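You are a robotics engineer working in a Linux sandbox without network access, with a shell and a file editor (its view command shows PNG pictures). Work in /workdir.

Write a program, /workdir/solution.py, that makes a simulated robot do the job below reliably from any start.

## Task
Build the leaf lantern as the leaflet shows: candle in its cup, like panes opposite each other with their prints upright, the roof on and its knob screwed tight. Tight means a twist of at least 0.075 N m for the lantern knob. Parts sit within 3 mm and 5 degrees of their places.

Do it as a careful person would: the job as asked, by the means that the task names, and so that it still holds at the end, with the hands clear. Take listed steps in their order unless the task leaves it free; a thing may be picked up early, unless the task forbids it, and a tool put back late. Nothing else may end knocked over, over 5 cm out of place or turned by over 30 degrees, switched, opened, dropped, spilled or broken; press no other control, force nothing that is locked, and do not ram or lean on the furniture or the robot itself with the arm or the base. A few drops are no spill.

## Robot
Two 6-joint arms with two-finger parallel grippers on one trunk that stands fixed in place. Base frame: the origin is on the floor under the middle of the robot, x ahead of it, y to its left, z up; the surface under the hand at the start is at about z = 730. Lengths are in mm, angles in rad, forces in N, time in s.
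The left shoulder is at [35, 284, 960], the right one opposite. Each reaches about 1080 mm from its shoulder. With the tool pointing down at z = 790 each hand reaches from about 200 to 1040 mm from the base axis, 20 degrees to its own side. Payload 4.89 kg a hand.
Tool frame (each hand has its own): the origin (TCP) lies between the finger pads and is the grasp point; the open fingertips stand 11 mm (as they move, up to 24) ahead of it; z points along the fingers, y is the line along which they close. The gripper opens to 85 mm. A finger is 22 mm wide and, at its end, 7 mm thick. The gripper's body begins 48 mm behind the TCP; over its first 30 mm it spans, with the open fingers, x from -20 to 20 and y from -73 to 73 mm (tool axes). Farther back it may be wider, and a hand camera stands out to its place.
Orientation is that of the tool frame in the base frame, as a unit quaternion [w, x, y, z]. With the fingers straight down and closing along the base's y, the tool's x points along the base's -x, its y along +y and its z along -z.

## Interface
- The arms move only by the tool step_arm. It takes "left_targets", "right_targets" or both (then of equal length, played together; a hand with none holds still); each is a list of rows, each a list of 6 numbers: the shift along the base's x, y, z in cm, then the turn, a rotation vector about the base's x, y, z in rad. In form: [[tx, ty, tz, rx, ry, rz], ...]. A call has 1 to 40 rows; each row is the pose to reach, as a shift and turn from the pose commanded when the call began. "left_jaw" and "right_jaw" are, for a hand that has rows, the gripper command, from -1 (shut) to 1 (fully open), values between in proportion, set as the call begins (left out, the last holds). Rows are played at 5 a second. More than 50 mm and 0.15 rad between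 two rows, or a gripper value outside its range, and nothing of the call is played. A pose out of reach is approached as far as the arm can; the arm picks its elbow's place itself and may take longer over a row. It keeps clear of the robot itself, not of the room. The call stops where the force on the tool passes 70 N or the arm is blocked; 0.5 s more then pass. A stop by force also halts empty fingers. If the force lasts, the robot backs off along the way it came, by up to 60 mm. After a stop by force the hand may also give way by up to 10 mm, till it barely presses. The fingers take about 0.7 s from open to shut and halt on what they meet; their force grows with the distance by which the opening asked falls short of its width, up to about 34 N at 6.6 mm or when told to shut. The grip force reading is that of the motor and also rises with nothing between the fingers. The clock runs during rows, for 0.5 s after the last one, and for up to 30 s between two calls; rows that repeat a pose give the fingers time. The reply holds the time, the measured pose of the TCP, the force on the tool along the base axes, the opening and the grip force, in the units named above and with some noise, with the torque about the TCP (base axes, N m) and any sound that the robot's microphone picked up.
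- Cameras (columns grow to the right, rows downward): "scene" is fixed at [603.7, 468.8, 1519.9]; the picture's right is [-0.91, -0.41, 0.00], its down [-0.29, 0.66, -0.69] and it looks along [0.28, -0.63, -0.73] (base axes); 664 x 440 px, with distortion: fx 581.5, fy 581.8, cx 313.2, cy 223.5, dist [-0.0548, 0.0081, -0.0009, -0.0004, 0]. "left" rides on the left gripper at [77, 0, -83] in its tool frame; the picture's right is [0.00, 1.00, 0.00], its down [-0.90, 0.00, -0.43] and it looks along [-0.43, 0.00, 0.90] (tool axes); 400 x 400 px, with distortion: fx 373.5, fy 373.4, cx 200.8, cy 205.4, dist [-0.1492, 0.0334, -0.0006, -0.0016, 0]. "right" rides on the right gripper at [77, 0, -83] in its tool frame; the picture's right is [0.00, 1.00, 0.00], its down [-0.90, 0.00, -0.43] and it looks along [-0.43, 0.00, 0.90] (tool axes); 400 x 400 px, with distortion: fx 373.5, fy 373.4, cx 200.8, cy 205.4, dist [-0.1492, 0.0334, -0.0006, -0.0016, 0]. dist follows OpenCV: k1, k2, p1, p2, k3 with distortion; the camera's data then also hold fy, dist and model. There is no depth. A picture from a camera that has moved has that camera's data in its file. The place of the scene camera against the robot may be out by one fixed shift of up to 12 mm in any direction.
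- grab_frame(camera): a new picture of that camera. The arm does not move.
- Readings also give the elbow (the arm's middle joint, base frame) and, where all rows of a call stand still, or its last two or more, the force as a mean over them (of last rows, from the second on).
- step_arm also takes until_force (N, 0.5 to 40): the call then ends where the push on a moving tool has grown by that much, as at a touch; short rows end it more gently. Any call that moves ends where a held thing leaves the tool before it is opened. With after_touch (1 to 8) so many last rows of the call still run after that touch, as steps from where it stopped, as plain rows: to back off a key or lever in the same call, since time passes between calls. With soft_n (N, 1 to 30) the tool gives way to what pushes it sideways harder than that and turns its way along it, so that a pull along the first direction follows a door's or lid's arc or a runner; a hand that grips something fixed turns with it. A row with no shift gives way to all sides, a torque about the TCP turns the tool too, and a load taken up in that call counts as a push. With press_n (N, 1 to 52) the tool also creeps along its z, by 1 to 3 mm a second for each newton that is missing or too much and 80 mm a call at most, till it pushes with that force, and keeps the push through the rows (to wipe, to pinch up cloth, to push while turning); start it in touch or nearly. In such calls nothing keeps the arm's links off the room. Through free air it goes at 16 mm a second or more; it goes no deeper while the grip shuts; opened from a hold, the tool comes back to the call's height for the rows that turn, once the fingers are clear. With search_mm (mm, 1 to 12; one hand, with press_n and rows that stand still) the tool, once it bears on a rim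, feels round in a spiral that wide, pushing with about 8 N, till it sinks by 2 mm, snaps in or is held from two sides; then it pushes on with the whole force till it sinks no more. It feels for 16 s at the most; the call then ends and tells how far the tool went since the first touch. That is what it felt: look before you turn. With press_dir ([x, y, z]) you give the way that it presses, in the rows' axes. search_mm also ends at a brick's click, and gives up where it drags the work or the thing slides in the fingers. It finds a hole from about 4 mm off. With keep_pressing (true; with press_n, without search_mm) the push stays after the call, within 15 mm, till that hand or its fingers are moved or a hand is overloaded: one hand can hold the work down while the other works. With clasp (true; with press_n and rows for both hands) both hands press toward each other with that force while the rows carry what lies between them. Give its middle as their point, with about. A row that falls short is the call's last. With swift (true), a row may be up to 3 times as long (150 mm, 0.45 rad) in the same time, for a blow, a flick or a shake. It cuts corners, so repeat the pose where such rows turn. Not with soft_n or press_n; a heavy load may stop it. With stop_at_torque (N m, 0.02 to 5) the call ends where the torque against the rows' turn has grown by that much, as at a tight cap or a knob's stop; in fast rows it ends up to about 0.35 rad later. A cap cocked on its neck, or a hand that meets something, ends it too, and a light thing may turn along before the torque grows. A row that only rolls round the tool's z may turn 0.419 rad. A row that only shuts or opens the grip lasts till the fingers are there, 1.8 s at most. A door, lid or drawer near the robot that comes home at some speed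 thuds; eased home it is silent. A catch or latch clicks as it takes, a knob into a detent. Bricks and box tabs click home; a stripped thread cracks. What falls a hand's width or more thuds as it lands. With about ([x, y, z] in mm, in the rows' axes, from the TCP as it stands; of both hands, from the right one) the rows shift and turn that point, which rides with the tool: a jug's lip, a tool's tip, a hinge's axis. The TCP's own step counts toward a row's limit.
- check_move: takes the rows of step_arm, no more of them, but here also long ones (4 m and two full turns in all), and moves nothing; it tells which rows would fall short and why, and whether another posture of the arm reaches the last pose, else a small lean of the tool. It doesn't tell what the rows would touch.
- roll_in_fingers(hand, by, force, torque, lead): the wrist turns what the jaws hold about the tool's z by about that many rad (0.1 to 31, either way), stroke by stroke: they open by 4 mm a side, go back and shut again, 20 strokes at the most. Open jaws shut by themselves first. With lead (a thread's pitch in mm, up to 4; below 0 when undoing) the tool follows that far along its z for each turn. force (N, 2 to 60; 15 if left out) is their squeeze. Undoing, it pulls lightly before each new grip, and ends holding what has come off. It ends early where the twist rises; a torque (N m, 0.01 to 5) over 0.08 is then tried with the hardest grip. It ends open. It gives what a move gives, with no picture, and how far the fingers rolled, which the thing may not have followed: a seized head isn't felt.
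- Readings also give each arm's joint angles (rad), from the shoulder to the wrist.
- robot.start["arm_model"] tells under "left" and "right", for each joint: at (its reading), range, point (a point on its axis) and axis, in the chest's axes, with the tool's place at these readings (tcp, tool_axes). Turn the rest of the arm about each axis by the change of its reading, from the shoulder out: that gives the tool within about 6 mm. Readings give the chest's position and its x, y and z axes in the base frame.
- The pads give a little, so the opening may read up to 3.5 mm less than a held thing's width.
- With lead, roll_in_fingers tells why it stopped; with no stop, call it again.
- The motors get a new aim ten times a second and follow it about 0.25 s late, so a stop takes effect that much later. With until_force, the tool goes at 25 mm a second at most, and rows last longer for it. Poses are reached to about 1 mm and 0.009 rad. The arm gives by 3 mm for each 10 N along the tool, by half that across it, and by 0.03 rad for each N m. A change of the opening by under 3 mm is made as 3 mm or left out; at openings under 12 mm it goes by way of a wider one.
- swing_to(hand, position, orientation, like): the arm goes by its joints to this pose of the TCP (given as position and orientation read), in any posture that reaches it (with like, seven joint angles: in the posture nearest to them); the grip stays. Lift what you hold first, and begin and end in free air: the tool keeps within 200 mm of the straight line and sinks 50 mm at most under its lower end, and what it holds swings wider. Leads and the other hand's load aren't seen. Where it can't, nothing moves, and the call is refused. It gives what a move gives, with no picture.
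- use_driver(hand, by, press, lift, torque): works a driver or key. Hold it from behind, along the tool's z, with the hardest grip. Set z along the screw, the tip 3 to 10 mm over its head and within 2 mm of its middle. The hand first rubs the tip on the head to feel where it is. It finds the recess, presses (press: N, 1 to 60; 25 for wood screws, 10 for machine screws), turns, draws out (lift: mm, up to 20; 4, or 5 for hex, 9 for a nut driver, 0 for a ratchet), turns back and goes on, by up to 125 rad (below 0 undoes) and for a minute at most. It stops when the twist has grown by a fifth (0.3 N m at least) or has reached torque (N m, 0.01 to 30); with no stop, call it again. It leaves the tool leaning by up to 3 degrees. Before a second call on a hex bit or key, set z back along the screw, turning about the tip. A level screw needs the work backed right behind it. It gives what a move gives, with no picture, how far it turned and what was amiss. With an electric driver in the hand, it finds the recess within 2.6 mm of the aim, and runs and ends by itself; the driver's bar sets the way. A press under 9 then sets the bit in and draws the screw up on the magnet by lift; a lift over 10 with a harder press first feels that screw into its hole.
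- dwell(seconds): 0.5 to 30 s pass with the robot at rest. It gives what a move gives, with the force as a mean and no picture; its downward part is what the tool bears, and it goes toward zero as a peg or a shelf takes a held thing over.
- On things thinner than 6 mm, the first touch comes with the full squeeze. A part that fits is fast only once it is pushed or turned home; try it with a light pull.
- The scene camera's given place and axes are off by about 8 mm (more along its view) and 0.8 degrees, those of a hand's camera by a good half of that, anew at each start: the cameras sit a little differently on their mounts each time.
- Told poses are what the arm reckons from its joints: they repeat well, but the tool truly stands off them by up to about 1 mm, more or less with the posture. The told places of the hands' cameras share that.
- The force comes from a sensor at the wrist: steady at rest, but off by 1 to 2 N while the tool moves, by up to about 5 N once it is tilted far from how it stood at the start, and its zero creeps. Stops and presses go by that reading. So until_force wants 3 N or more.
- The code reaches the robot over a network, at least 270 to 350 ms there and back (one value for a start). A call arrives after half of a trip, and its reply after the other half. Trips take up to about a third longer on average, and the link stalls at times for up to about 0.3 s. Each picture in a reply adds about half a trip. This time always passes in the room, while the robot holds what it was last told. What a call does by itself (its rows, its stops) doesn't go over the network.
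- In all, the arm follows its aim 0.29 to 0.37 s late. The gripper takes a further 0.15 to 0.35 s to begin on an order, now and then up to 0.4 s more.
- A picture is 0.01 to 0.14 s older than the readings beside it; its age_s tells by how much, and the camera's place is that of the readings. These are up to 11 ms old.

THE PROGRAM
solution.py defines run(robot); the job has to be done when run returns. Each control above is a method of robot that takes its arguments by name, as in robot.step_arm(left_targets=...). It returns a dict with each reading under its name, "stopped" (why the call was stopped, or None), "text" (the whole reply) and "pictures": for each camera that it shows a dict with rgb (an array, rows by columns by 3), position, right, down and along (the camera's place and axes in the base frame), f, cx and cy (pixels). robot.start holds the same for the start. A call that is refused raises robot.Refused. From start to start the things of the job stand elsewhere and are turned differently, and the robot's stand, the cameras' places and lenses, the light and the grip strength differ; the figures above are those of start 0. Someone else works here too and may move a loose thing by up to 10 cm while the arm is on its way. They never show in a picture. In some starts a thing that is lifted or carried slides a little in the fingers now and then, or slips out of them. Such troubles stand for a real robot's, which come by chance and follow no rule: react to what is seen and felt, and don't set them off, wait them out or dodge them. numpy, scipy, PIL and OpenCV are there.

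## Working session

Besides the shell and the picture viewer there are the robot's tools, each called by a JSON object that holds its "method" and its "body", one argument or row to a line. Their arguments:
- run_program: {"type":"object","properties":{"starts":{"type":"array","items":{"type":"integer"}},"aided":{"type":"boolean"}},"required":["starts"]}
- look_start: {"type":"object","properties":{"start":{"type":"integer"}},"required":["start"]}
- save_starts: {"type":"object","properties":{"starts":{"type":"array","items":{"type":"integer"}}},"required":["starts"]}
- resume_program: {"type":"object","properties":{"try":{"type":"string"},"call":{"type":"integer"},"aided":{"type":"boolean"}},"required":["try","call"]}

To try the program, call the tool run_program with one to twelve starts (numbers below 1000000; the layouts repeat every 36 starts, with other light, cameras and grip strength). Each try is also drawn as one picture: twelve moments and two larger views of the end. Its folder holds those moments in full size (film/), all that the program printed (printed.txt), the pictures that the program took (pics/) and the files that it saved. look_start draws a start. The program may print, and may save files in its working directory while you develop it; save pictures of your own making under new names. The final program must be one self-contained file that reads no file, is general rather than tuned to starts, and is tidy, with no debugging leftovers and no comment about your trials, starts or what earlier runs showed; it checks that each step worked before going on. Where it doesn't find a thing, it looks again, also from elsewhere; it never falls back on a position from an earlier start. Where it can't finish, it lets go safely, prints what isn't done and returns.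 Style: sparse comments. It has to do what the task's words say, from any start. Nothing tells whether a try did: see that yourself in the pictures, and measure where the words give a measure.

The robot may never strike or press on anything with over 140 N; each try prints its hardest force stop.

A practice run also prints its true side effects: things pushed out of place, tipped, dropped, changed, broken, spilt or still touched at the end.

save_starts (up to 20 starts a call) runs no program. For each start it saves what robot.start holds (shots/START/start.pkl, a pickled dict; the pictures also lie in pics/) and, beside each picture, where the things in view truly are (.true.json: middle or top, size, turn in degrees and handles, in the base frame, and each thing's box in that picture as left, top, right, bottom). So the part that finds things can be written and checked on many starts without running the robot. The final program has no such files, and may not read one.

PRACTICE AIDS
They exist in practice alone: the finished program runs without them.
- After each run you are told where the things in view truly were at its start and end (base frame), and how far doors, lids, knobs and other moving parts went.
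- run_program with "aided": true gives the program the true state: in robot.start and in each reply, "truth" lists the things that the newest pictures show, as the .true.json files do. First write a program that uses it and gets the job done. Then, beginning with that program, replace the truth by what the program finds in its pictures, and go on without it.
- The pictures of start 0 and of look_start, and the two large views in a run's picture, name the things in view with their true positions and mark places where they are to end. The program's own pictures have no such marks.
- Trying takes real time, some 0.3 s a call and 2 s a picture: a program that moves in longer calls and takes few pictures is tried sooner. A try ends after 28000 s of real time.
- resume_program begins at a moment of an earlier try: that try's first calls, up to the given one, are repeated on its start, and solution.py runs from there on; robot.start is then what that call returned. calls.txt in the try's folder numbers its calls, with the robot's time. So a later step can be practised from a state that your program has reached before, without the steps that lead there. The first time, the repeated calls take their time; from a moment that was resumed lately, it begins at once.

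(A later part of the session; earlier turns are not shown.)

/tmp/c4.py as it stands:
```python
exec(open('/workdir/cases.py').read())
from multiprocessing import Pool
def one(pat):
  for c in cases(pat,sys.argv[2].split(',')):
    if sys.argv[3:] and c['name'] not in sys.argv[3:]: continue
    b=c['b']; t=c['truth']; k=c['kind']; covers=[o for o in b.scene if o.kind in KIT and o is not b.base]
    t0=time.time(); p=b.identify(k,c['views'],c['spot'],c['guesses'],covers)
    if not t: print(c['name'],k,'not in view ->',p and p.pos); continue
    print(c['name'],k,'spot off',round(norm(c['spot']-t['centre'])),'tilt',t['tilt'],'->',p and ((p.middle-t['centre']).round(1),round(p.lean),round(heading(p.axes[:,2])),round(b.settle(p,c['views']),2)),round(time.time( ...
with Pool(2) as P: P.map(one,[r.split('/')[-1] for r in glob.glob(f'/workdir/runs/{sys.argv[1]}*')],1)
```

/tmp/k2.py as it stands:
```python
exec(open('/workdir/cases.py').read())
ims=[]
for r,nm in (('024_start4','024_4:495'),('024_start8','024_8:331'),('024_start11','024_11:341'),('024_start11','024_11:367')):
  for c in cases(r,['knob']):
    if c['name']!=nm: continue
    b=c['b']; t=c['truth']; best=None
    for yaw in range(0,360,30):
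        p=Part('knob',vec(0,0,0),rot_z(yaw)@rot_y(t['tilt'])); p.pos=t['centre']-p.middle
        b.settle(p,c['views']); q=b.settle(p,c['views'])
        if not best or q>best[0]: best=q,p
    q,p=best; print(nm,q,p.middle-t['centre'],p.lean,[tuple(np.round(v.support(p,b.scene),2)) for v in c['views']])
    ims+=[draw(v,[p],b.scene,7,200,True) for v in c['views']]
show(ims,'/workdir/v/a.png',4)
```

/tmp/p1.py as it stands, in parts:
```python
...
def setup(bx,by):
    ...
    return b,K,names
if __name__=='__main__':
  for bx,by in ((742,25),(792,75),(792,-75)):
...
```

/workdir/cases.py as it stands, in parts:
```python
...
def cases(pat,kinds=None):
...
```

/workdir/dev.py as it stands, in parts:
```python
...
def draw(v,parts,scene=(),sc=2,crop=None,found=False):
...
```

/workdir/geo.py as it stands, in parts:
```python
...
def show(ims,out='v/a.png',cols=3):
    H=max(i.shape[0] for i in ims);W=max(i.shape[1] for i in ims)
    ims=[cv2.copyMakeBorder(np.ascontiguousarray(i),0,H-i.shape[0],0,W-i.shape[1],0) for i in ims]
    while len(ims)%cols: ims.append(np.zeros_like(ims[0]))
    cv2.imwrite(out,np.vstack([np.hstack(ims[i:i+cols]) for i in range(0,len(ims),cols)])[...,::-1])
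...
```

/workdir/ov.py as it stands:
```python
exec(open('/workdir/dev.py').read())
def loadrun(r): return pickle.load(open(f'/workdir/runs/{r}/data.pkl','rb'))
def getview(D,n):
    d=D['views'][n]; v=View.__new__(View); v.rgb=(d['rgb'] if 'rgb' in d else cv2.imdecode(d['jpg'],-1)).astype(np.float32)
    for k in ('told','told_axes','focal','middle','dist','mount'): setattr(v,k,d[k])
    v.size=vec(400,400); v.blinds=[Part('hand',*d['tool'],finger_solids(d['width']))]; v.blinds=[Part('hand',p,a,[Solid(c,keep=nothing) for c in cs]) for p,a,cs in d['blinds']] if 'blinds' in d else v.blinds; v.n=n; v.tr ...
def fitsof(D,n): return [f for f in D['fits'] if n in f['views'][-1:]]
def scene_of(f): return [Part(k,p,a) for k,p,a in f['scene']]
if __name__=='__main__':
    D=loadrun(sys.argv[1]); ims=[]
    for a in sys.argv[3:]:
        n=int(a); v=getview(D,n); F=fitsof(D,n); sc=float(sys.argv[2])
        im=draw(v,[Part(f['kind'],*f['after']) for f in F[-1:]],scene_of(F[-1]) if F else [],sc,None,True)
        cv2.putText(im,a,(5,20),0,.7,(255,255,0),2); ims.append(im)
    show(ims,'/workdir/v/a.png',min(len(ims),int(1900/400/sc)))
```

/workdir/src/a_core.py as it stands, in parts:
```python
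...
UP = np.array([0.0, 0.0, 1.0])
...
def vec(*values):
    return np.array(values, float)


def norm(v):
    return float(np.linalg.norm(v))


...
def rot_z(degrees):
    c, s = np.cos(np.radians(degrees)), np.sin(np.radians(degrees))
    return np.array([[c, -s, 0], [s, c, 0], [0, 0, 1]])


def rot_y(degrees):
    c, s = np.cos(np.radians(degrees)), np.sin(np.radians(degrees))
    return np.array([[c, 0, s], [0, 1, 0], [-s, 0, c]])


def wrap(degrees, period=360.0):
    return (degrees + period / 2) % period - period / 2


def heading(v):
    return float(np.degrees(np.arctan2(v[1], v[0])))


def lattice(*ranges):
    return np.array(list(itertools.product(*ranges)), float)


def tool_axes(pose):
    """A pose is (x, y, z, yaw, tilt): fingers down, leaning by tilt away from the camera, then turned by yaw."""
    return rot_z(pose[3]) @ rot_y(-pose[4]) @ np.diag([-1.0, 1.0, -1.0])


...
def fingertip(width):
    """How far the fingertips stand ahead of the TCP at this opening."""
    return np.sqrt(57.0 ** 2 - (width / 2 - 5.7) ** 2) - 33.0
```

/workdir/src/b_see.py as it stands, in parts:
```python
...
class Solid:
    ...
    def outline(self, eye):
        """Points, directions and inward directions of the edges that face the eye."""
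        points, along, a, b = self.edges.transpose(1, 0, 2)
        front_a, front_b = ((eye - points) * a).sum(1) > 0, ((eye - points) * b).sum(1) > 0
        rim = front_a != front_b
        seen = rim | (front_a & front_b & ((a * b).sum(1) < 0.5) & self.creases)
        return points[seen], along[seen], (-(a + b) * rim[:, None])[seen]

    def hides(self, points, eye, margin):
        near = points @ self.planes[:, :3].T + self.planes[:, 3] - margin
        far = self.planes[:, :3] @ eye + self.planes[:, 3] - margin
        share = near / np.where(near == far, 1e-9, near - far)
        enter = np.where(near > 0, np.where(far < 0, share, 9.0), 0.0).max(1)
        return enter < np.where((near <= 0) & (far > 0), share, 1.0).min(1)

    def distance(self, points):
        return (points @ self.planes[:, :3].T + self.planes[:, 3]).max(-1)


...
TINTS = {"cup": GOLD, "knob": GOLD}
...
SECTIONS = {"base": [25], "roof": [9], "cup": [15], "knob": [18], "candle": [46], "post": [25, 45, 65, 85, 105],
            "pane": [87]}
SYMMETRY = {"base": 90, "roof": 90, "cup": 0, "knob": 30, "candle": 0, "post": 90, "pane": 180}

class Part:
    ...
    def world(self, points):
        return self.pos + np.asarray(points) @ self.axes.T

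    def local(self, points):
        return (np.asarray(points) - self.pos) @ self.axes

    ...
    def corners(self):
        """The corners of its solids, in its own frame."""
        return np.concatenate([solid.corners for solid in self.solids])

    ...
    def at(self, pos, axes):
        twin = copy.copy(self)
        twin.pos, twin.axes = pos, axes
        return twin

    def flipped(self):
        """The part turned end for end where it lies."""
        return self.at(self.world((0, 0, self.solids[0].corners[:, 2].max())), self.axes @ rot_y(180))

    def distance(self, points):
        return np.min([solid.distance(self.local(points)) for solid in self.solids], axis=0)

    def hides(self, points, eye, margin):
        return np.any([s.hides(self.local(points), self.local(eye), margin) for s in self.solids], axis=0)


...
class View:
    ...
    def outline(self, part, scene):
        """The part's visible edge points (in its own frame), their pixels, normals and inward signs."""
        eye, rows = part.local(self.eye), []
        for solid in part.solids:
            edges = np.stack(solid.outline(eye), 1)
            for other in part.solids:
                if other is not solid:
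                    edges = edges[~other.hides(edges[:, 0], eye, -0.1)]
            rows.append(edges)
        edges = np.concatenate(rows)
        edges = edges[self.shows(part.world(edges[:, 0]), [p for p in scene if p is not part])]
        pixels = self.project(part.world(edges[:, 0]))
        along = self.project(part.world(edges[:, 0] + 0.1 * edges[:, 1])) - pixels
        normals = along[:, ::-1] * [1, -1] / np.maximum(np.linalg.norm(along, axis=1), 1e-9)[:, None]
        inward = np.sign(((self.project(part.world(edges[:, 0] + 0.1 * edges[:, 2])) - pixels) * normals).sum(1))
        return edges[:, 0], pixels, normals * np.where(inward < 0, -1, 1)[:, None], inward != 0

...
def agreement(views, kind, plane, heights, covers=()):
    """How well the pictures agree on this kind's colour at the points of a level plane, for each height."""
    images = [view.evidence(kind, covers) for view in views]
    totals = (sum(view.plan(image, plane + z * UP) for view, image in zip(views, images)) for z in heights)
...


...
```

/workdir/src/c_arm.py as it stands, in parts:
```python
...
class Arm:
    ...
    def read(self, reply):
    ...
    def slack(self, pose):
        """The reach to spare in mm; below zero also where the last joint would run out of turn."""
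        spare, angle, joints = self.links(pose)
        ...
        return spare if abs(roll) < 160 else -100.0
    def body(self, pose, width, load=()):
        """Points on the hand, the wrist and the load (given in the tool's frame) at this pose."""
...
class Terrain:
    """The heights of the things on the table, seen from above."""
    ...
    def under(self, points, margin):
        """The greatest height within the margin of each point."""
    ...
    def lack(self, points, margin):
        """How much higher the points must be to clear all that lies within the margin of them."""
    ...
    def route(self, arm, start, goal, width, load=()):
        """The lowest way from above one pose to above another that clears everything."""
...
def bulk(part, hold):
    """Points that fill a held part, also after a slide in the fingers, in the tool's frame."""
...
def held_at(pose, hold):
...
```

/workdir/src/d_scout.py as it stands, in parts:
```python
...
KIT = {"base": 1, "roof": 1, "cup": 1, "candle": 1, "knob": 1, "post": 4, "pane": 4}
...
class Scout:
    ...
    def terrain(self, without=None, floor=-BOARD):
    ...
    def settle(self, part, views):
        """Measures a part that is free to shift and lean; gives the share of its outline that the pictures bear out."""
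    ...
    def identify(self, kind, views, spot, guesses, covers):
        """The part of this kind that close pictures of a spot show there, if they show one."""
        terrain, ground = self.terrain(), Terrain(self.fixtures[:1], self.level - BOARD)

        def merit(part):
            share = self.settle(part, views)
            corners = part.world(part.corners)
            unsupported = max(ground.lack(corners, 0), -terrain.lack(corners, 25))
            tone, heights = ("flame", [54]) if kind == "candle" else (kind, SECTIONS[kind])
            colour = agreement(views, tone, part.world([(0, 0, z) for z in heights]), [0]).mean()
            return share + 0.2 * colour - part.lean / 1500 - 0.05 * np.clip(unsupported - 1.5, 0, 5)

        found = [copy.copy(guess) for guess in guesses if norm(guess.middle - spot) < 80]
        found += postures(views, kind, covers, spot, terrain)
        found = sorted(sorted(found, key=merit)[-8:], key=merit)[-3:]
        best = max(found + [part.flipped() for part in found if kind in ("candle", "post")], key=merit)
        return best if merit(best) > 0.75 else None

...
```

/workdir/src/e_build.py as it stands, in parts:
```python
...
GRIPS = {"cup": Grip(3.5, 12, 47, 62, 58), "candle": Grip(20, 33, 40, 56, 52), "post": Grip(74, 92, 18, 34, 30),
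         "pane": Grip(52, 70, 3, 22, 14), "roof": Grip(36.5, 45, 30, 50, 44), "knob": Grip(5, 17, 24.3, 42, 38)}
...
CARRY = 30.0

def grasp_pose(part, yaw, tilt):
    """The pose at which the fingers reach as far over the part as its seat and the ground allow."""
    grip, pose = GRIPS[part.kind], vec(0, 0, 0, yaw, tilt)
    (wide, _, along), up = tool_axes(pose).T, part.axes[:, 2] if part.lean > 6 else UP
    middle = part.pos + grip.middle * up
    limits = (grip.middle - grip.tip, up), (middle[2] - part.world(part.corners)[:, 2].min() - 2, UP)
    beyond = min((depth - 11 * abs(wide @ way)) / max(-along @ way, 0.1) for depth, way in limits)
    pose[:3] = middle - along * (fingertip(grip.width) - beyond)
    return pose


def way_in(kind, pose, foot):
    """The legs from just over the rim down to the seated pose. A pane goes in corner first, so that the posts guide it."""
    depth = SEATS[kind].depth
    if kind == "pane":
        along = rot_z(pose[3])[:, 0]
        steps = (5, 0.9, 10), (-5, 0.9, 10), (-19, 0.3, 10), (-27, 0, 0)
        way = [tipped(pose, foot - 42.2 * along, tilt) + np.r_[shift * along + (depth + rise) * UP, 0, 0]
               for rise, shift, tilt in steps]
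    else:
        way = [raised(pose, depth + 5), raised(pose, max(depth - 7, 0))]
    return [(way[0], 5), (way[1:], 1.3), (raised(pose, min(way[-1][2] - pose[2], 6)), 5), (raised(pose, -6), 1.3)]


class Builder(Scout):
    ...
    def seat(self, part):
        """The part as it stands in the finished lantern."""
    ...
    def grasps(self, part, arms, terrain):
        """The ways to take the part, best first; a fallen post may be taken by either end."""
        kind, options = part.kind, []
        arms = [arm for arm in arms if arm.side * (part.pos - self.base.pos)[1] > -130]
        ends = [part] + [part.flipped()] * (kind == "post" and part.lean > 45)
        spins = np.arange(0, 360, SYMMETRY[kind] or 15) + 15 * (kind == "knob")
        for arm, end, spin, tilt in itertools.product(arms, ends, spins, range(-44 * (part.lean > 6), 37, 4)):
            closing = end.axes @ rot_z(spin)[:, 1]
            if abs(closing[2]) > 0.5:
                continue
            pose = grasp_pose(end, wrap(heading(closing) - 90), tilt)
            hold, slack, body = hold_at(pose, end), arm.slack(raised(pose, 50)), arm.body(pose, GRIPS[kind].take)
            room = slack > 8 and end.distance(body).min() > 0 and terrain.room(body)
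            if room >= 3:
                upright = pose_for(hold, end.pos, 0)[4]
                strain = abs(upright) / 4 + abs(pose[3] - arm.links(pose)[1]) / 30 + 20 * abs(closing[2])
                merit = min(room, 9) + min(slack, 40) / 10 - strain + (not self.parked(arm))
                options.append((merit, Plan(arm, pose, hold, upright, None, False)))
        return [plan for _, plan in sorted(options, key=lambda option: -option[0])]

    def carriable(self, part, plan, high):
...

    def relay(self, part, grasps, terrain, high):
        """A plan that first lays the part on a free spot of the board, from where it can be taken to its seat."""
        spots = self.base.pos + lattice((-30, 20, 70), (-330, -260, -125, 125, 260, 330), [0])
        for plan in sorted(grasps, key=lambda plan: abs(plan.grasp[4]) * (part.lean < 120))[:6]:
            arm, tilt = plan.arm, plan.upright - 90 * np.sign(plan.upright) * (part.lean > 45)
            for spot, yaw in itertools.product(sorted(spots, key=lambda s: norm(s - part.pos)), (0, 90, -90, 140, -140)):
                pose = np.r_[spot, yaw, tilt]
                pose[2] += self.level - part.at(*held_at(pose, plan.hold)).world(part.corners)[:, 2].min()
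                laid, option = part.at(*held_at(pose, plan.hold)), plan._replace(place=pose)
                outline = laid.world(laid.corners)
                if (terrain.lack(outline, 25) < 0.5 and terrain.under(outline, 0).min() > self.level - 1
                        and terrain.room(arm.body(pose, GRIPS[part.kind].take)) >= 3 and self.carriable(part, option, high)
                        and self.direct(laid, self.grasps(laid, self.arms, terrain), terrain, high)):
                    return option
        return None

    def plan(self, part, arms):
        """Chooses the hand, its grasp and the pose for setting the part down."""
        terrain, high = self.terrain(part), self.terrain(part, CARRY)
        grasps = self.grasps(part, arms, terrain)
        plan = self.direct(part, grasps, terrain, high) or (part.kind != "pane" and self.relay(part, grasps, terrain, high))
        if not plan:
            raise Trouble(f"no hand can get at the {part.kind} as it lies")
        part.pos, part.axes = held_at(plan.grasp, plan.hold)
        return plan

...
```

View /workdir/v/a.png

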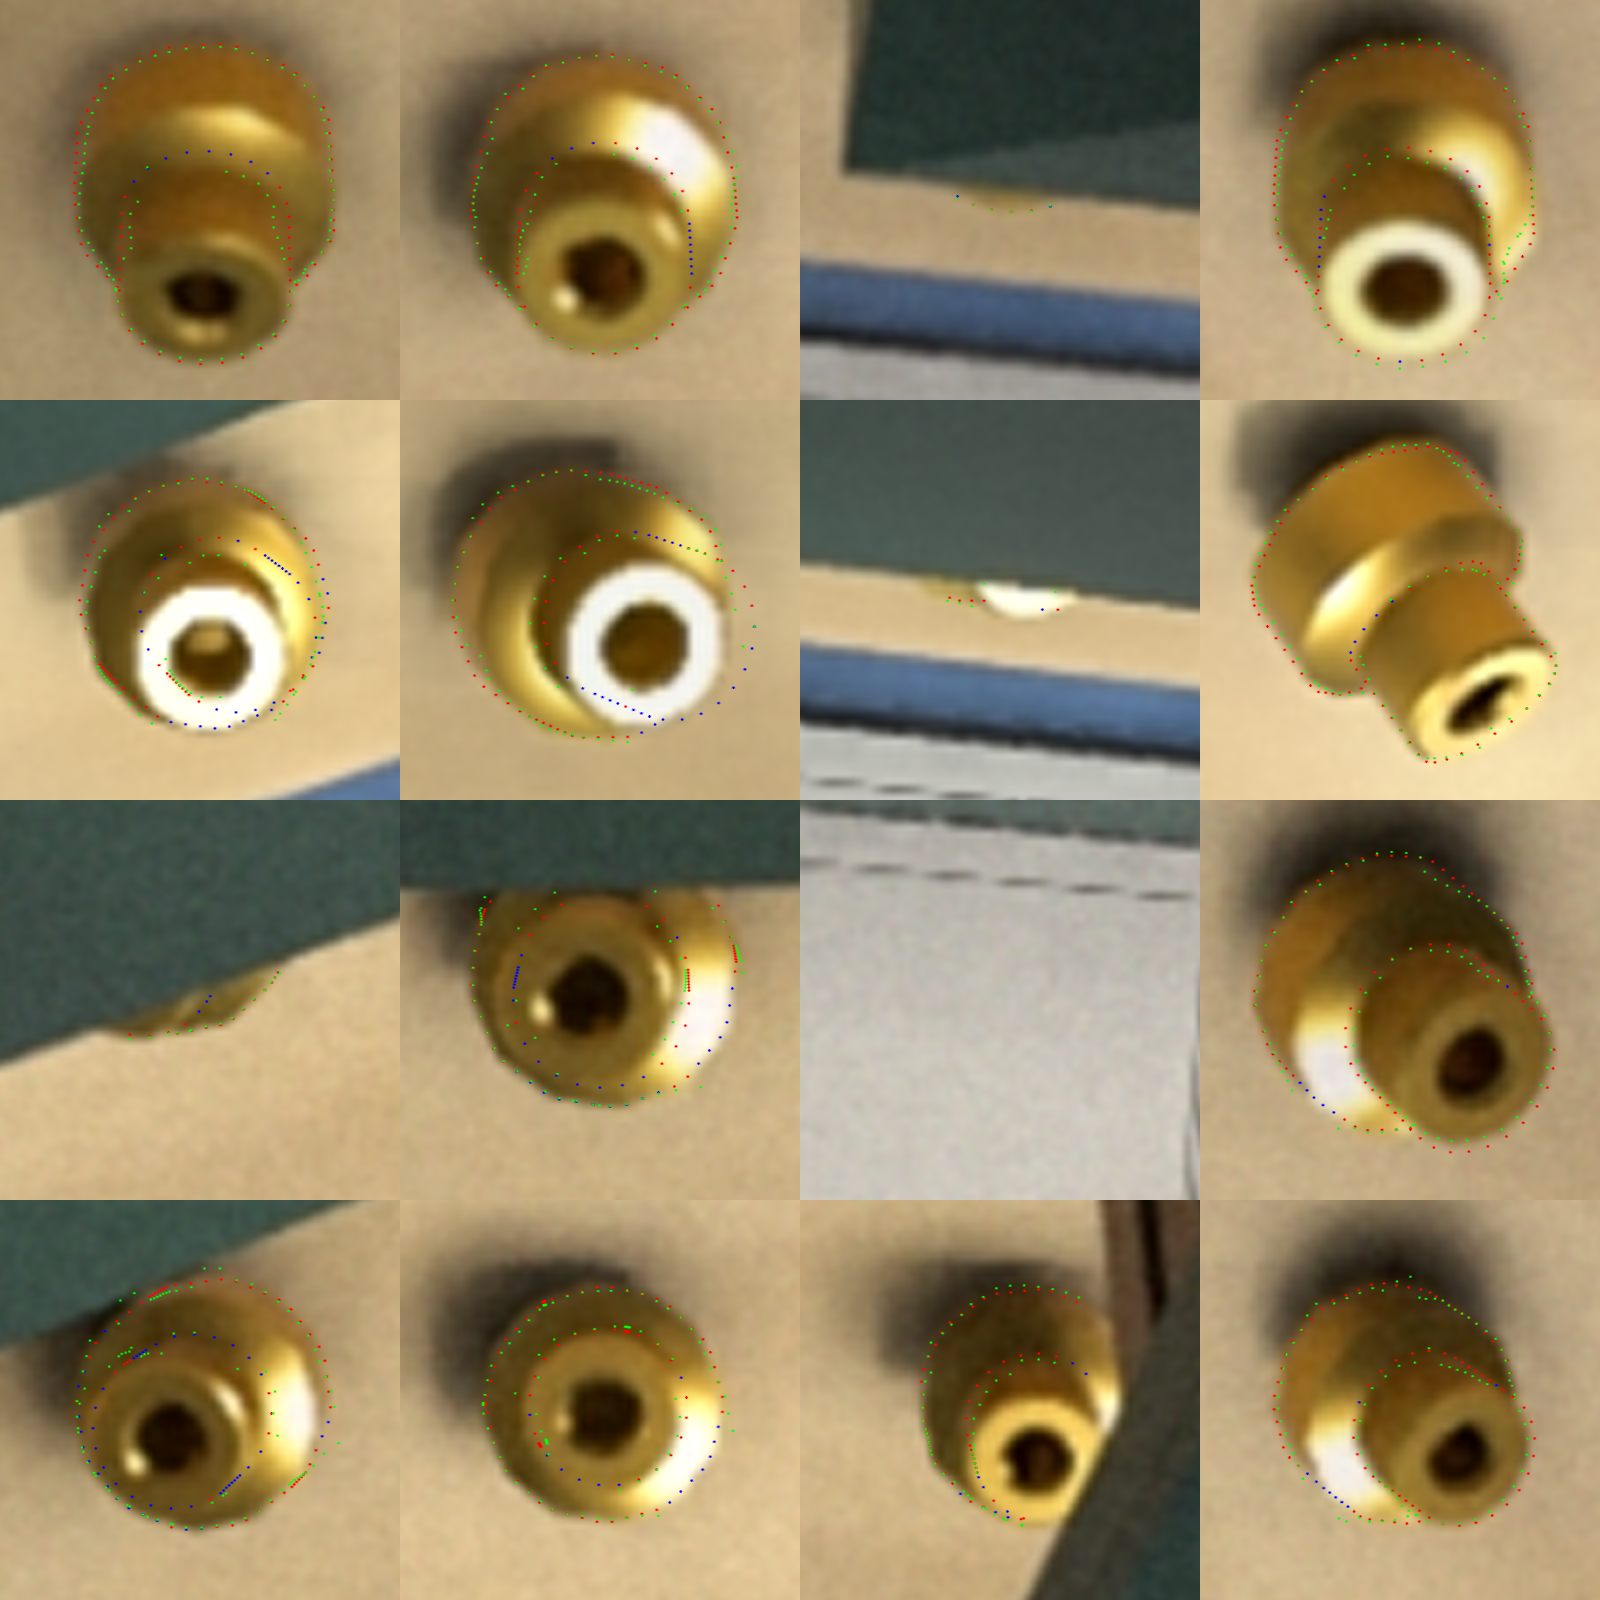

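```bash
cd /workdir && python3 - <<'EOF'
p='src/b_see.py'; s=open(p).read()
s=s.replace("""        eye, rows = part.local(self.eye), []
        for solid in part.solids:
            edges = np.stack(solid.outline(eye), 1)
            for other in part.solids:
                if other is not solid:
                    edges = edges[~other.hides(edges[:, 0], eye, -0.1)]
""","""        eye, rows = part.local(self.eye), []
        depth = 2 if part.kind in TINTS else 1  # brass shows no edge against brass behind it either
        for solid in part.solids:
            edges = np.stack(solid.outline(eye), 1)
            for other in part.solids:
                if other is not solid:
                    edges = edges[~other.hides(eye + depth * (edges[:, 0] - eye), eye, -0.1)]
""")
open(p,'w').write(s)
EOF
python3 /tmp/k2.py | cut -c1-70; OMP_NUM_THREADS=1 timeout 570 python3 /tmp/c4.py "02[234]" knob
```

```text
024_4:495 0.9230769230769231 [-0.37 -0.64  0.47] 179.62229233641787 [(
024_8:331 0.8755980861244019 [-0.27  0.78  0.59] 147.117831335027 [(np
024_11:341 0.8166666666666667 [-1.31  0.22 -1.01] 149.21772155528384 [
024_11:367 0.8914027149321267 [-1.07  0.39 -1.11] 147.82574967297307 [
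024_11:341 knob spot off 16 tilt 150 -> None 6
022_5:376 knob spot off 2 tilt 0 -> (array([ 0.7,  0.2, -0.6]), 1, -150, 1.0) 7
024_11:350 knob spot off 238 tilt 150 -> None 6
024_4:495 knob spot off 4 tilt 180 -> (array([-0.4, -0.6,  0.5]), 180, -69, 0.95) 6
024_11:359 knob spot off 132 tilt 150 -> None 6
024_8:331 knob spot off 15 tilt 150 -> (array([-0.3,  0.7,  0.5]), 147, -34, 0.87) 6
024_11:367 knob spot off 42 tilt 150 -> (array([-1.1,  0.5, -1.1]), 148, 18, 0.89) 6
024_21:303 knob spot off 11 tilt 0 -> (array([0.1, 0.7, 0.2]), 0, -54, 0.98) 7
024_9:420 knob spot off 2 tilt 0 -> (array([-1.2, -0.2, -0.2]), 1, -44, 0.98) 7
023_2:246 knob spot off 4 tilt 0 -> (array([-1.2,  0.7, -0.1]), 2, 154, 0.93) 7
024_1:332 knob spot off 2 tilt 0 -> (array([0.2, 0.3, 0.2]), 1, 119, 0.95) 7
022_2:416 knob spot off 2 tilt 0 -> (array([-1.4,  0.4, -0.1]), 1, 139, 0.89) 7
024_13:349 knob spot off 5 tilt 0 -> (array([3.2, 1.5, 0.7]), 50, -164, 0.7) 7
```

```bash
cd /workdir && python3 - <<'EOF'
p='src/d_scout.py'; s=open(p).read()
s=s.replace("""if kind in ("candle", "post")], key=merit)""","""if kind in ("cup", "candle", "post")], key=merit)""")
open(p,'w').write(s)

p='src/e_build.py'; s=open(p).read()
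old=s[s.index("def grasp_pose("):s.index("def way_in(")]
new='''def grasp_pose(part, yaw, tilt):
    """The pose at which the fingers reach as far over the part as its seat and the ground allow."""
    grip, pose = GRIPS[part.kind], vec(0, 0, 0, yaw, tilt)
    (wide, _, along), up = tool_axes(pose).T, part.axes[:, 2] if part.lean > 6 else UP
    depth = grip.middle - grip.tip - 11 * abs(wide @ up)
    beyond = np.clip(depth / max(-along @ up, 0.1), 5, 20)
    middle = part.pos + up * (grip.middle + max(-beyond * along @ up - depth, 0))
    height = middle[2] - part.world(part.corners)[:, 2].min() - 2
    beyond = min(beyond, (height - 11 * abs(wide[2])) / -along[2])
    pose[:3] = middle - along * (fingertip(grip.width) - beyond)
    return pose


'''
s=s.replace(old,new)
old=s[s.index("    def relay("):s.index("    def plan(")]
new='''    def relay(self, part, grasps, terrain, high):
        """A plan that lays the part on a free spot of the board, as near to upright as the hand can turn it."""
        spots = self.base.pos + lattice((-30, 20, 70), (-330, -260, -130, 130, 260, 330), [0])
        room = np.min([other.distance(spots + 10 * UP) for other in self.scene if other is not part], axis=0)
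        order = np.argsort(np.linalg.norm(spots - part.pos, axis=1) / 10 - room.clip(0, 100))
        for lean, plan in itertools.product((0, 90, -90, 180), grasps[:40]):
            tilt = wrap(plan.upright + lean)
            for spot, yaw in itertools.product(spots[order] if -37 < tilt < 61 else [], (90, -90, 0)):
                pose = np.r_[spot, yaw, tilt]
                outline = part.at(*held_at(pose, plan.hold)).world(part.corners)
                pose[2] += self.level - outline[:, 2].min()
                option = plan._replace(place=pose)
                if (terrain.under(outline, 25).max() < self.level + 1 < terrain.under(outline, 0).min() + 2
                        and plan.arm.slack(pose) > 40 and terrain.room(plan.arm.body(pose, GRIPS[part.kind].take)) >= 3
                        and self.carriable(part, option, high)):
                    return option
        return None

'''
s=s.replace(old,new)
s=s.replace("""        for arm, end, spin, tilt in itertools.product(arms, ends, spins, range(-44 * (part.lean > 6), 37, 4)):
""","""        tilts = range(-44, 61, 4) if part.lean > 6 else range(0, 37, 4)
        for arm, end, spin, tilt in itertools.product(arms, ends, spins, tilts):
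""")
open(p,'w').write(s)
EOF
cat > /tmp/p3.py <<'EOF'
exec(open('/tmp/p1.py').read().split("if __name__")[0])
from multiprocessing import Pool
def job(a):
    name,lean,seed=a; rng=np.random.default_rng(seed)
    while 1:
        bx,by=rng.choice([742,792]),rng.choice([-75,25,75]); b,K,names=setup(bx,by)
        for n in names[:names.index(name)]: s=b.seat(K[n]); K[n].pos,K[n].axes=s.pos,s.axes
        p=K[name]; p.axes=rot_z(rng.uniform(0,360))@rot_y(lean); p.pos=vec(bx+rng.uniform(-60,210),by+rng.uniform(-220,130),0)
        T=b.terrain(p); pts=p.world(np.concatenate([p.corners,lattice([0],[0],np.arange(0,p.corners[:,2].max(),5))])); p.pos[2]+=T.lack(pts,0)
        if p.world(p.corners)[:,2].min()>760 or T.under(p.middle,0)<p.world(p.corners)[:,2].min()-1: continue
        break
    t=time.time(); m=(p.middle-b.base.pos).round(); h=round(heading(p.axes[:,2])); r=''
    for k in range(5):
        try: pl=b.plan(p,b.arms)
        except Trouble: r+='NONE grasps %d'%len(b.grasps(p,b.arms,T)); break
        r+=f"{pl.arm.name[0]}{'D' if pl.final else 'R'} g{pl.grasp[3:].round()} p{pl.place[3:].round()}"+('' if pl.final else str((pl.place[:2]-b.base.pos[:2]).round()))+' '
        if pl.final: break
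        p.pos,p.axes=held_at(pl.place,pl.hold)
    print(name,lean,bx,by,m,h,r.replace('.','').replace('  ',' '),round(time.time()-t,1),flush=True)
J=[(n,l,s) for n,l,N in eval(sys.argv[1]) for s in range(N)]
with Pool(2) as P: P.map(job,J,1)
EOF
OMP_NUM_THREADS=1 python3 /tmp/p3.py "(('candle',90,10),('post1',90,12),('knob',150,8),('knob',180,8),('cup',180,3),('cup',90,3))"; OMP_NUM_THREADS=1 timeout 570 python3 /tmp/c4.py "024_start[49]" cup | cut -c1-100
```

```text
candle 90 792 25 [ -53. -183.   20.] 97 NONE grasps 0 0.4
candle 90 742 25 [  9. 102.  20.] -18 NONE grasps 0 0.5
candle 90 792 -75 [ 150. -158.   20.] 107 rR g[-73  4] p[90 4][ -30 -330] rD g[90 52] p[ 90 -38]  0.7
candle 90 792 -75 [159.  15.  20.] 85 rR g[-95 -28] p[-90 -28][ -30 -330] rD g[ 90 -44] p[75 46]  0.7
candle 90 792 75 [ 172. -194.   20.] -176 NONE grasps 0 0.3
candle 90 742 -75 [ 148. -138.   20.] 0 rR g[-0 -8] p[90 -8][ -30 -330] rD g[ 90 -44] p[75 46]  0.6
candle 90 792 -75 [195.  51.  20.] -8 rR g[172 -32] p[ 90 -32][ -30 -330] rD g[90 52] p[ 90 -38]  0.7
candle 90 792 25 [ 175. -160.   20.] -37 rR g[143 -16] p[ 90 -16][ -30 -330] rD g[90 52] p[120 -38]  0.7
candle 90 742 75 [ 201. -209.   20.] -101 rD g[-101 -44] p[-60 46]  0.2
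candle 90 742 75 [96. 83. 20.] 103 NONE grasps 0 0.5
post1 90 792 25 [ -56. -160.    9.] 97 rD g[ 97 -40] p[-0 50]  0.2
post1 90 742 25 [31. 95.  9.] -18 lD g[-18 52] p[ 90 -38]  0.2
post1 90 792 75 [  23. -205.   27.] -114 rD g[66 56] p[180 -34]  0.2
post1 90 792 -75 [161.  39.   9.] 85 rR g[-95 -44] p[-90 46][ -30 -330] rD g[0 0] p[-0 0]  0.6
post1 90 742 25 [ 117. -120.    9.] 136 NONE grasps 14 0.5
post1 90 742 75 [  85. -145.   27.] -132 NONE grasps 4 0.6
post1 90 792 75 [  99. -171.   27.] -69 rR g[111 24] p[-90 24][ -30 -260] rD g[90 52] p[180 -38]  0.7
post1 90 792 25 [ 193. -174.    9.] -37 rR g[-37 24] p[-90 24][ -30 -260] rD g[90 52] p[-90 -38]  0.6
post1 90 742 -75 [179. -20.   9.] 70 rR g[-110 -32] p[-90 -32][-30 330] lD g[-90 52] p[-180 -38]  0.6
post1 90 792 -75 [218.  71.   9.] -78 NONE grasps 0 0.3
post1 90 742 -75 [  47. -210.   27.] 180 rD g[-0 60] p[ 90 -30]  0.2
post1 90 792 75 [ 178. -115.    9.] 75 rR g[-105 -44] p[-90 46][ -30 -330] rD g[0 0] p[-0 -0]  0.5
knob 150 792 25 [ -50. -207.   14.] 97 rR g[-42 52] p[ 90 -14][ -30 -330] rD g[71 52] p[128 -38]  0.6
knob 150 742 25 [-14. 110.  14.] -18 lR g[ 55 -44] p[90 36][-30 330] lD g[ 61 -44] p[50 46]  0.8
knob 150 792 -75 [ 158. -181.   14.] 107 rR g[-32 32] p[ 90 -34][ 70 -330] rD g[71 52] p[ 98 -38]  0.6
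knob 150 792 75 [ 197. -192.   14.] -176 rR g[17 40] p[ 90 -21][ 70 -330] rD g[84 52] p[139 -38]  0.6
knob 150 792 -75 [157.  -9.  14.] 85 rR g[72 16] p[ 90 -13][ 70 -330] rR g[-4 48] p[ 90 -36][ 70 -330] rD g[90 52] p[105 -38]  1.1
knob 150 792 75 [  82. -127.   32.] -69 rR g[98 56] p[90 -5][ 70 -330] rD g[96 52] p[131 -38]  0.7
knob 150 742 25 [ 36. -83.  14.] 124 NONE grasps 0 0.7
knob 150 792 25 [ 155. -145.   14.] -37 rR g[70 48] p[ 90 -32][ 70 -330] rD g[-61 -44] p[-50 46]  0.6
knob 180 792 25 [ -49. -214.   14.] 97 rR g[ -8 -40] p[90 50][ -30 -330] rD g[ 90 -44] p[90 46]  0.7
knob 180 792 -75 [ 160. -188.   14.] 107 rR g[-118 -44] p[90 46][ 70 -330] rD g[ 90 -44] p[90 46]  0.6
knob 180 742 25 [-21. 112.  14.] -18 lR g[ 87 -44] p[-90 46][-30 330] lD g[-90 -44] p[-90 46]  0.8
knob 180 792 75 [ 204. -192.   14.] -176 rR g[-131 -44] p[ 0 46][ 70 -330] rR g[ 0 -8] p[90 -8][ 70 -330] rD g[ 90 -44] p[90 46]  0.9
knob 180 792 -75 [156. -16.  14.] 85 rR g[-110 -44] p[ 0 46][ 70 -330] rR g[ 0 -12] p[ 90 -12][ 70 -330] rD g[ 90 -44] p[90 46]  1.0
knob 180 792 75 [  79. -120.   32.] -69 rR g[66 56] p[ 90 -34][ 70 -330] rD g[90 52] p[135 -38]  0.7
knob 180 742 25 [ 40. -89.  14.] 124 NONE grasps 0 0.7
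cup 180 792 25 [ -49. -214.   10.] 97 rR g[-143 -44] p[90 46][ -30 -330] rD g[ 90 -36] p[60 54]  0.8
knob 180 792 25 [ 149. -141.   14.] -37 rR g[-112 -44] p[ 0 46][ 70 -330] rR g[ 0 -12] p[ 90 -12][ 70 -330] rD g[ 90 -44] p[90 46]  0.9
cup 180 792 -75 [ 160. -188.   10.] 107 rR g[-103 -44] p[90 46][ -30 -330] rD g[ 90 -36] p[60 54]  0.8
cup 180 742 25 [-21. 112.  10.] -18 lR g[-93 -44] p[90 46][-30 330] lD g[-90 56] p[-90 -34]  1.2
cup 90 792 25 [ -50. -204.   24.] 97 NONE grasps 0 0.4
cup 90 742 25 [-11. 109.  24.] -18 NONE grasps 0 0.5
cup 90 792 -75 [ 157. -178.   24.] 107 rR g[-73 12] p[90 12][ -30 -330] rD g[90 56] p[ 90 -34]  0.6
024_9:66 cup spot off 6 tilt 48 -> (array([-0.9, -0.7, -0.5]), 49, 0, 0.96) 7
024_4:62 cup spot off 3 tilt 66 -> (array([-0.6, -0.8,  0.1]), 113, -180, 0.91) 8
024_9:92 cup spot off 6 tilt 48 -> (array([-0.6, -0.6, -0.9]), 132, -179, 0.94) 8
024_4:88 cup spot off 5 tilt 77 -> (array([-0.8,  0. ,  1.1]), 76, 4, 0.86) 8
024_4:114 cup spot off 1 tilt 77 -> (array([-1.1, -0.4,  0.8]), 77, 3, 0.83) 8
024_9:118 cup spot off 6 tilt 50 -> (array([-0.8, -0.9, -0.5]), 50, 11, 0.96) 8
024_4:140 cup spot off 1 tilt 77 -> (array([-0.7, -0.8,  0.5]), 77, 2, 0.83) 8
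024_4:166 cup spot off 1 tilt 77 -> (array([-0.1, -0.1,  0.8]), 77, 0, 0.81) 8
024_4:192 cup spot off 1 tilt 77 -> (array([-0.5,  0. ,  0.9]), 77, 1, 0.85) 8
024_4:218 cup spot off 1 tilt 77 -> (array([-0.3, -0.2,  1.1]), 76, -1, 0.83) 8
024_4:244 cup spot off 1 tilt 77 -> (array([-0.3, -0.2,  0.7]), 77, -2, 0.83) 8
```

```bash
cd /workdir && cat > /tmp/k3.py <<'EOF'
exec(open('/workdir/cases.py').read())
ims=[]
for r,nm in (('024_start4','024_4:62'),('024_start9','024_9:92')):
  for c in cases(r,['cup']):
    if c['name']!=nm: continue
    b=c['b']; t=c['truth']; covers=[o for o in b.scene if o.kind in KIT and o is not b.base]
    p=b.identify('cup',c['views'],c['spot'],c['guesses'],covers)
    for p in (p,p.flipped()):
        b.settle(p,c['views']); q=b.settle(p,c['views']); co=p.world(p.corners)
        print(nm,q,p.middle-t['centre'],p.lean,agreement(c['views'],'cup',p.world([(0,0,15)]),[0]),Terrain(b.fixtures[:1],730).lack(co,0),b.terrain().lack(co,25))
        ims+=[draw(v,[p],b.scene,4,200,True) for v in c['views']]
show(ims,'/workdir/v/a.png',4)
EOF
python3 /tmp/k3.py
```

```text
024_4:62 0.9075907590759076 [-0.59 -0.77  0.07] 113.21190194270385 [[0.68]] 1.5688870809492528 34.745977775289816
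024_4:62 0.9147540983606557 [-0.46 -0.78  0.13] 67.07031159279902 [[0.33]] 1.558612232066821 34.399454076291136
024_9:92 0.940809968847352 [-0.65 -0.63 -0.89] 132.3050571183472 [[0.55]] -0.5595774780325655 25.440422521967434
024_9:92 0.9446153846153846 [-0.38 -0.71 -0.69] 47.88142825086848 [[0.22]] -0.29876682350038664 25.701233176499613
```

View /workdir/v/a.png

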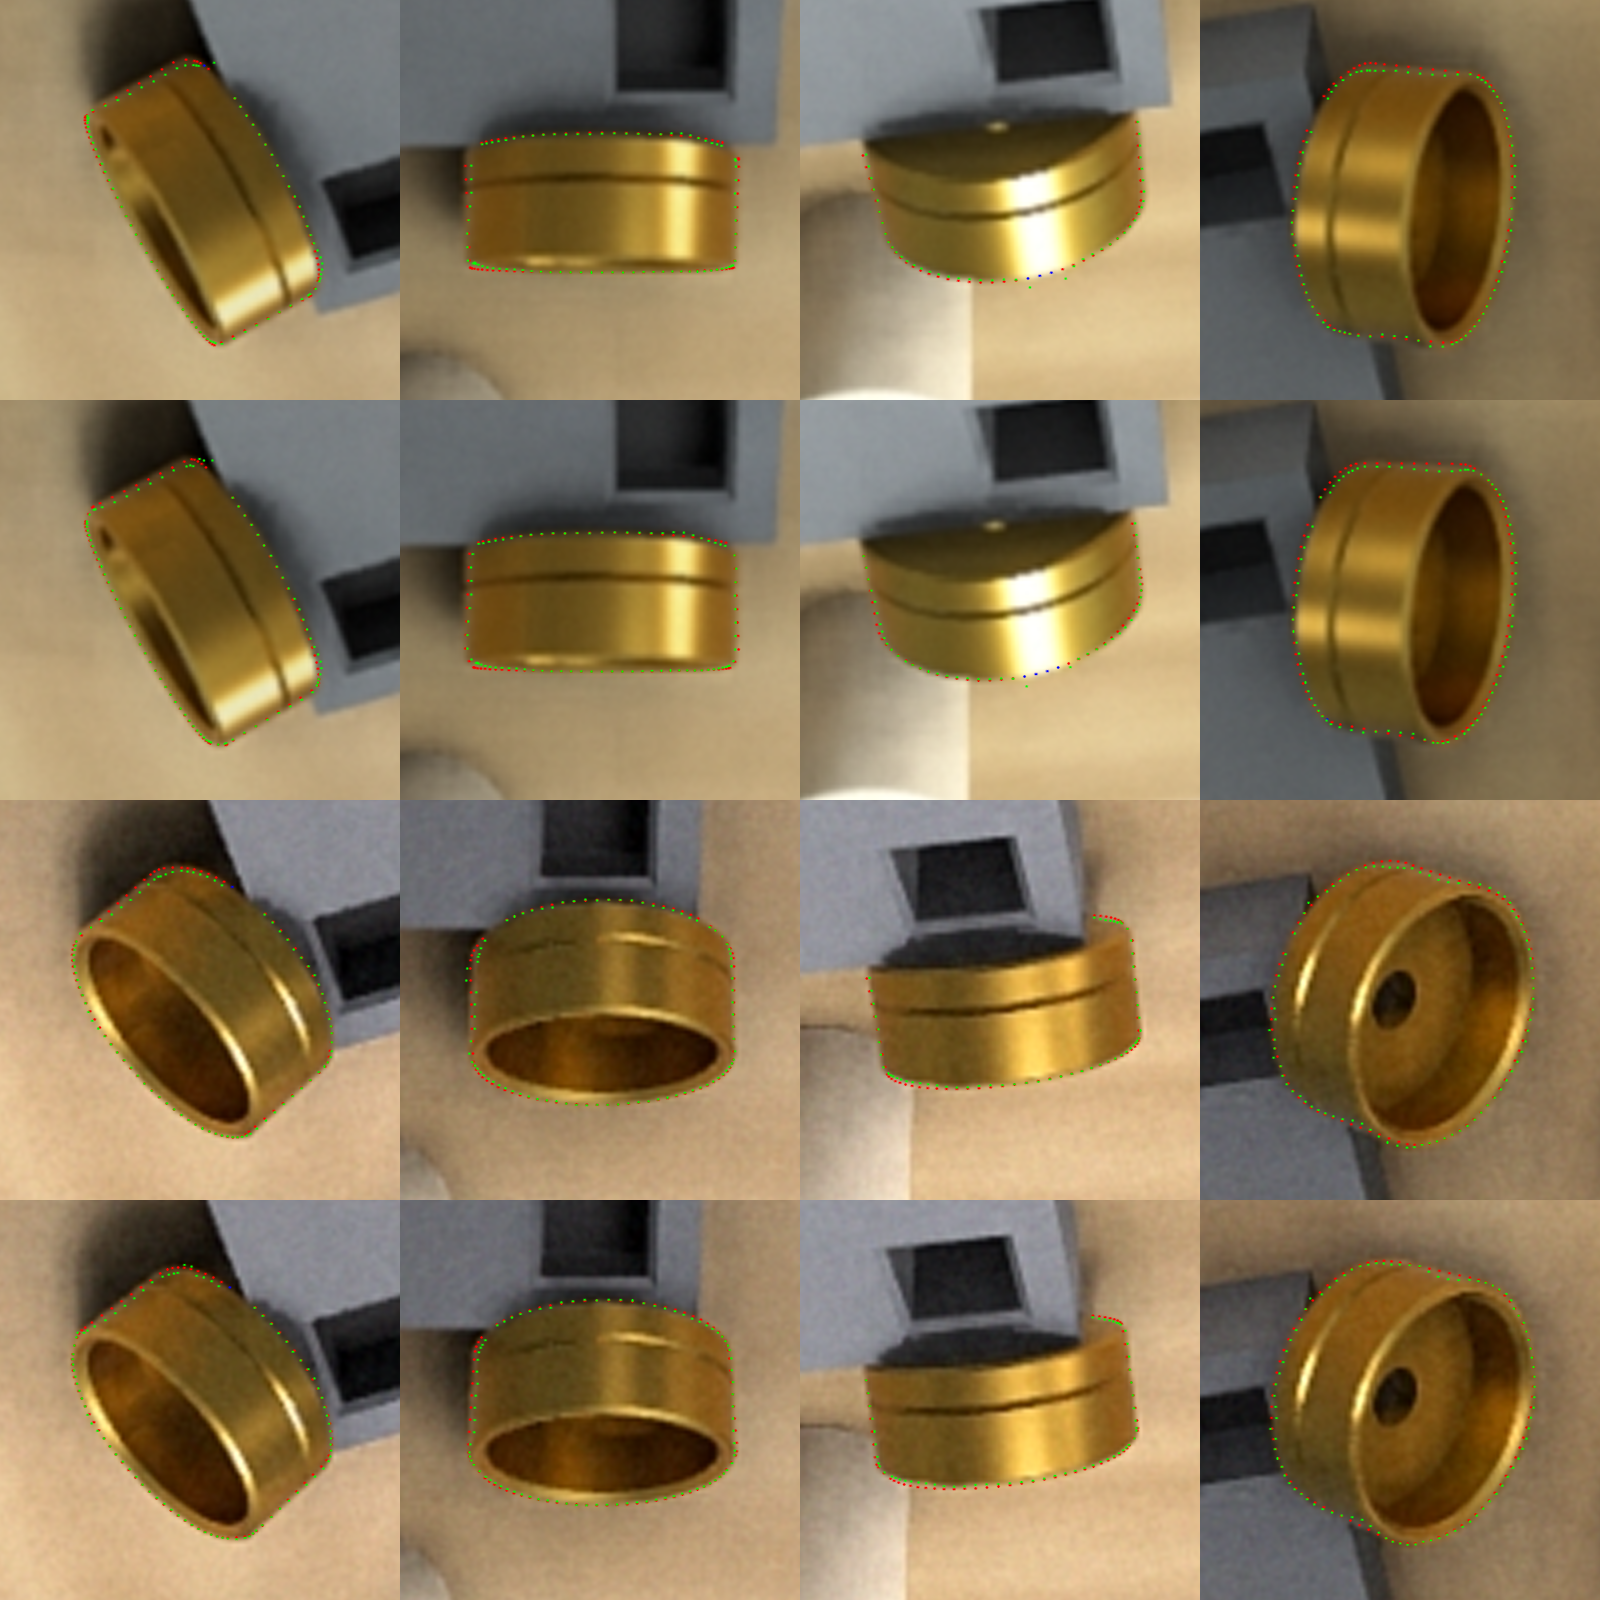

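```bash
cd /workdir && python3 - <<'EOF'
p='src/d_scout.py'; s=open(p).read()
s=s.replace("""            tone, heights = ("flame", [54]) if kind == "candle" else (kind, SECTIONS[kind])
""","""            tone, heights = END_MARKS.get(kind, (kind, SECTIONS[kind]))
""")
open(p,'w').write(s)
p='src/b_see.py'; s=open(p).read()
s=s.replace("""SYMMETRY = {""","""END_MARKS = {"candle": ("flame", [54]), "cup": ("cup", [4])}
SYMMETRY = {""",1)
open(p,'w').write(s)
EOF
OMP_NUM_THREADS=1 timeout 570 python3 /tmp/c4.py "024_start[49]" cup 024_4:62 024_9:92 024_4:88 024_9:66| cut -c1-100
cat > /tmp/p4.py <<'EOF'
exec(open('/tmp/p1.py').read().split("if __name__")[0])
for bx,by,m,h,z in ((742,25,(117,-120),136,9),(742,75,(85,-145),-132,27),(792,-75,(218,71),-78,9)):
    b,K,names=setup(bx,by); name='post1'
    for n in names[:names.index(name)]: s=b.seat(K[n]); K[n].pos,K[n].axes=s.pos,s.axes
    p=K[name]; p.axes=rot_z(h)@rot_y(90); p.pos=vec(0,0,0); p.pos=b.base.pos+vec(*m,z)-p.middle
    T,H=b.terrain(p),b.terrain(p,CARRY); G=b.grasps(p,b.arms,T)
    for g in G[:14]:
        pose=np.r_[b.base.pos+[20,-330,90],90,g.upright if abs(g.upright)<61 else g.grasp[4]]
        path=H.route(g.arm,g.grasp,pose,18,bulk(p,g.hold))
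        print(g.arm.name,g.grasp.round(),round(g.upright),round(g.arm.slack(g.grasp)),path[0].round(),np.round([g.arm.slack(q) for q in path[::4]]))
    print()
EOF
python3 /tmp/p4.py
```

```text
024_4:62 cup spot off 3 tilt 66 -> (array([-0.5, -0.8,  0.1]), 67, 0, 0.91) 7
024_9:66 cup spot off 6 tilt 48 -> (array([-0.9, -0.7, -0.4]), 49, 1, 0.96) 7
024_9:92 cup spot off 6 tilt 48 -> (array([-0.4, -0.7, -0.7]), 48, 1, 0.95) 7
024_4:88 cup spot off 5 tilt 77 -> (array([-0.8,  0. ,  1.1]), 76, 4, 0.86) 7
right [ 888. -123.  769.  -44.  -12.] 78 21 [ 888. -123.  873.  -44.  -12.] [  6.  10.  21.  36.  56.  88. 118. 149. 182.]
right [ 887. -122.  768.  -44.   -8.] 82 30 [ 887. -122.  872.  -44.   -8.] [ 16.  24.  38.  54.  74. 106. 133. 159. 188.]
right [ 887. -122.  768.  -44.   -4.] 86 39 [ 887. -122.  872.  -44.   -4.] [ 25.  38.  55.  73.  93. 124. 147. 170. 193.]
right [ 888. -123.  769.  136.   12.] -78 21 [ 888. -123.  873.  136.   12.] [  6.  46.  89. 131. 180.]
right [ 887. -122.  768.  136.    8.] -82 30 [ 887. -122.  872.  136.    8.] [ 16.  53.  94. 133. 180.]
right [ 885. -120.  768.  -44.    4.] 94 56 [ 885. -120.  872.  -44.    4.] [ 42.  64.  87. 109. 130. 157. 176. 191. 204.]
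right [ 887. -122.  768.  136.    4.] -86 39 [ 887. -122.  872.  136.    4.] [ 25.  60.  98. 135. 180.]
right [ 884. -119.  768.  -44.    8.] 98 63 [ 884. -119.  872.  -44.    8.] [ 51.  76. 103. 127. 148. 174. 190. 201. 209.]
right [ 886. -121.  767.  -44.    0.] 90 48 [ 886. -121.  871.  -44.    0.] [ 34.  51.  71.  91. 111. 140. 162. 180. 199.]
right [ 885. -120.  768.  136.   -4.] -94 56 [ 885. -120.  872.  136.   -4.] [ 42.  73. 106. 139. 178.]
right [ 884. -119.  768.  136.   -8.] -98 63 [ 884. -119.  872.  136.   -8.] [ 51.  79. 110. 140. 180.]
right [ 886. -121.  767.  136.    0.] -90 48 [ 886. -121.  871.  136.    0.] [ 34.  67. 103. 137. 179.]
right [ 883. -118.  769.  -44.   12.] 102 70 [ 883. -118.  873.  -44.   12.] [ 58.  88. 118. 144. 166. 191. 204. 211. 214.]
right [ 883. -118.  769.  136.  -12.] -102 70 [ 883. -118.  873.  136.  -12.] [ 58.  85. 113. 141. 179.]

right [853. -42. 786.  48.  -4.] 86 30 [853. -42. 890.  48.  -4.] [ 13.  49.  83. 121. 162. 194.]
right [852. -43. 785.  48.   0.] 90 47 [852. -43. 889.  48.   0.] [ 31.  65.  97. 128. 170. 198.]
right [ 853.  -42.  786. -132.    4.] -86 30 [ 853.  -42.  890. -132.    4.] [ 13.  28.  44.  61.  78.  94. 111. 126. 140. 152. 162. 171. 178. 184. 197.]
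right [ 852.  -43.  785. -132.    0.] -90 47 [ 852.  -43.  889. -132.    0.] [ 31.  43.  55.  67.  79.  90. 102. 113. 124. 134. 145. 155. 165. 175. 194.]
```

```bash
cd /workdir && cat >> /tmp/p4.py <<'EOF'
    print('relay',b.relay(p,G,T,H))
    for g in G[5:6]:
      for spot in b.base.pos + lattice((-30,), (-330, -260), [0]):
       for yaw in (90,-90,0):
        pose=np.r_[spot,yaw,g.grasp[4]]; outline=p.at(*held_at(pose,g.hold)).world(p.corners); pose[2]+=b.level-outline[:,2].min()
        print(pose.round(1),T.under(outline,25).max(),T.under(outline,0).min(),round(g.arm.slack(pose)),T.room(g.arm.body(pose,34)),b.carriable(p,g._replace(place=pose),H))
EOF
python3 /tmp/p4.py | grep -v "^right"
```

```text
relay None
[ 712.  -305.   767.6   90.     4. ] 741.0 730.0 269 12 True
[ 712.  -305.   767.6  -90.     4. ] 759.0 741.0 263 12 True
[ 712.  -305.   767.6    0.     4. ] 741.0 730.0 284 12 True
[ 712.  -235.   767.6   90.     4. ] 759.0 741.0 255 12 True
[ 712.  -235.   767.6  -90.     4. ] 759.0 741.0 246 12 True
[ 712.  -235.   767.6    0.     4. ] 741.0 730.0 267 3 True

relay None

relay None
```

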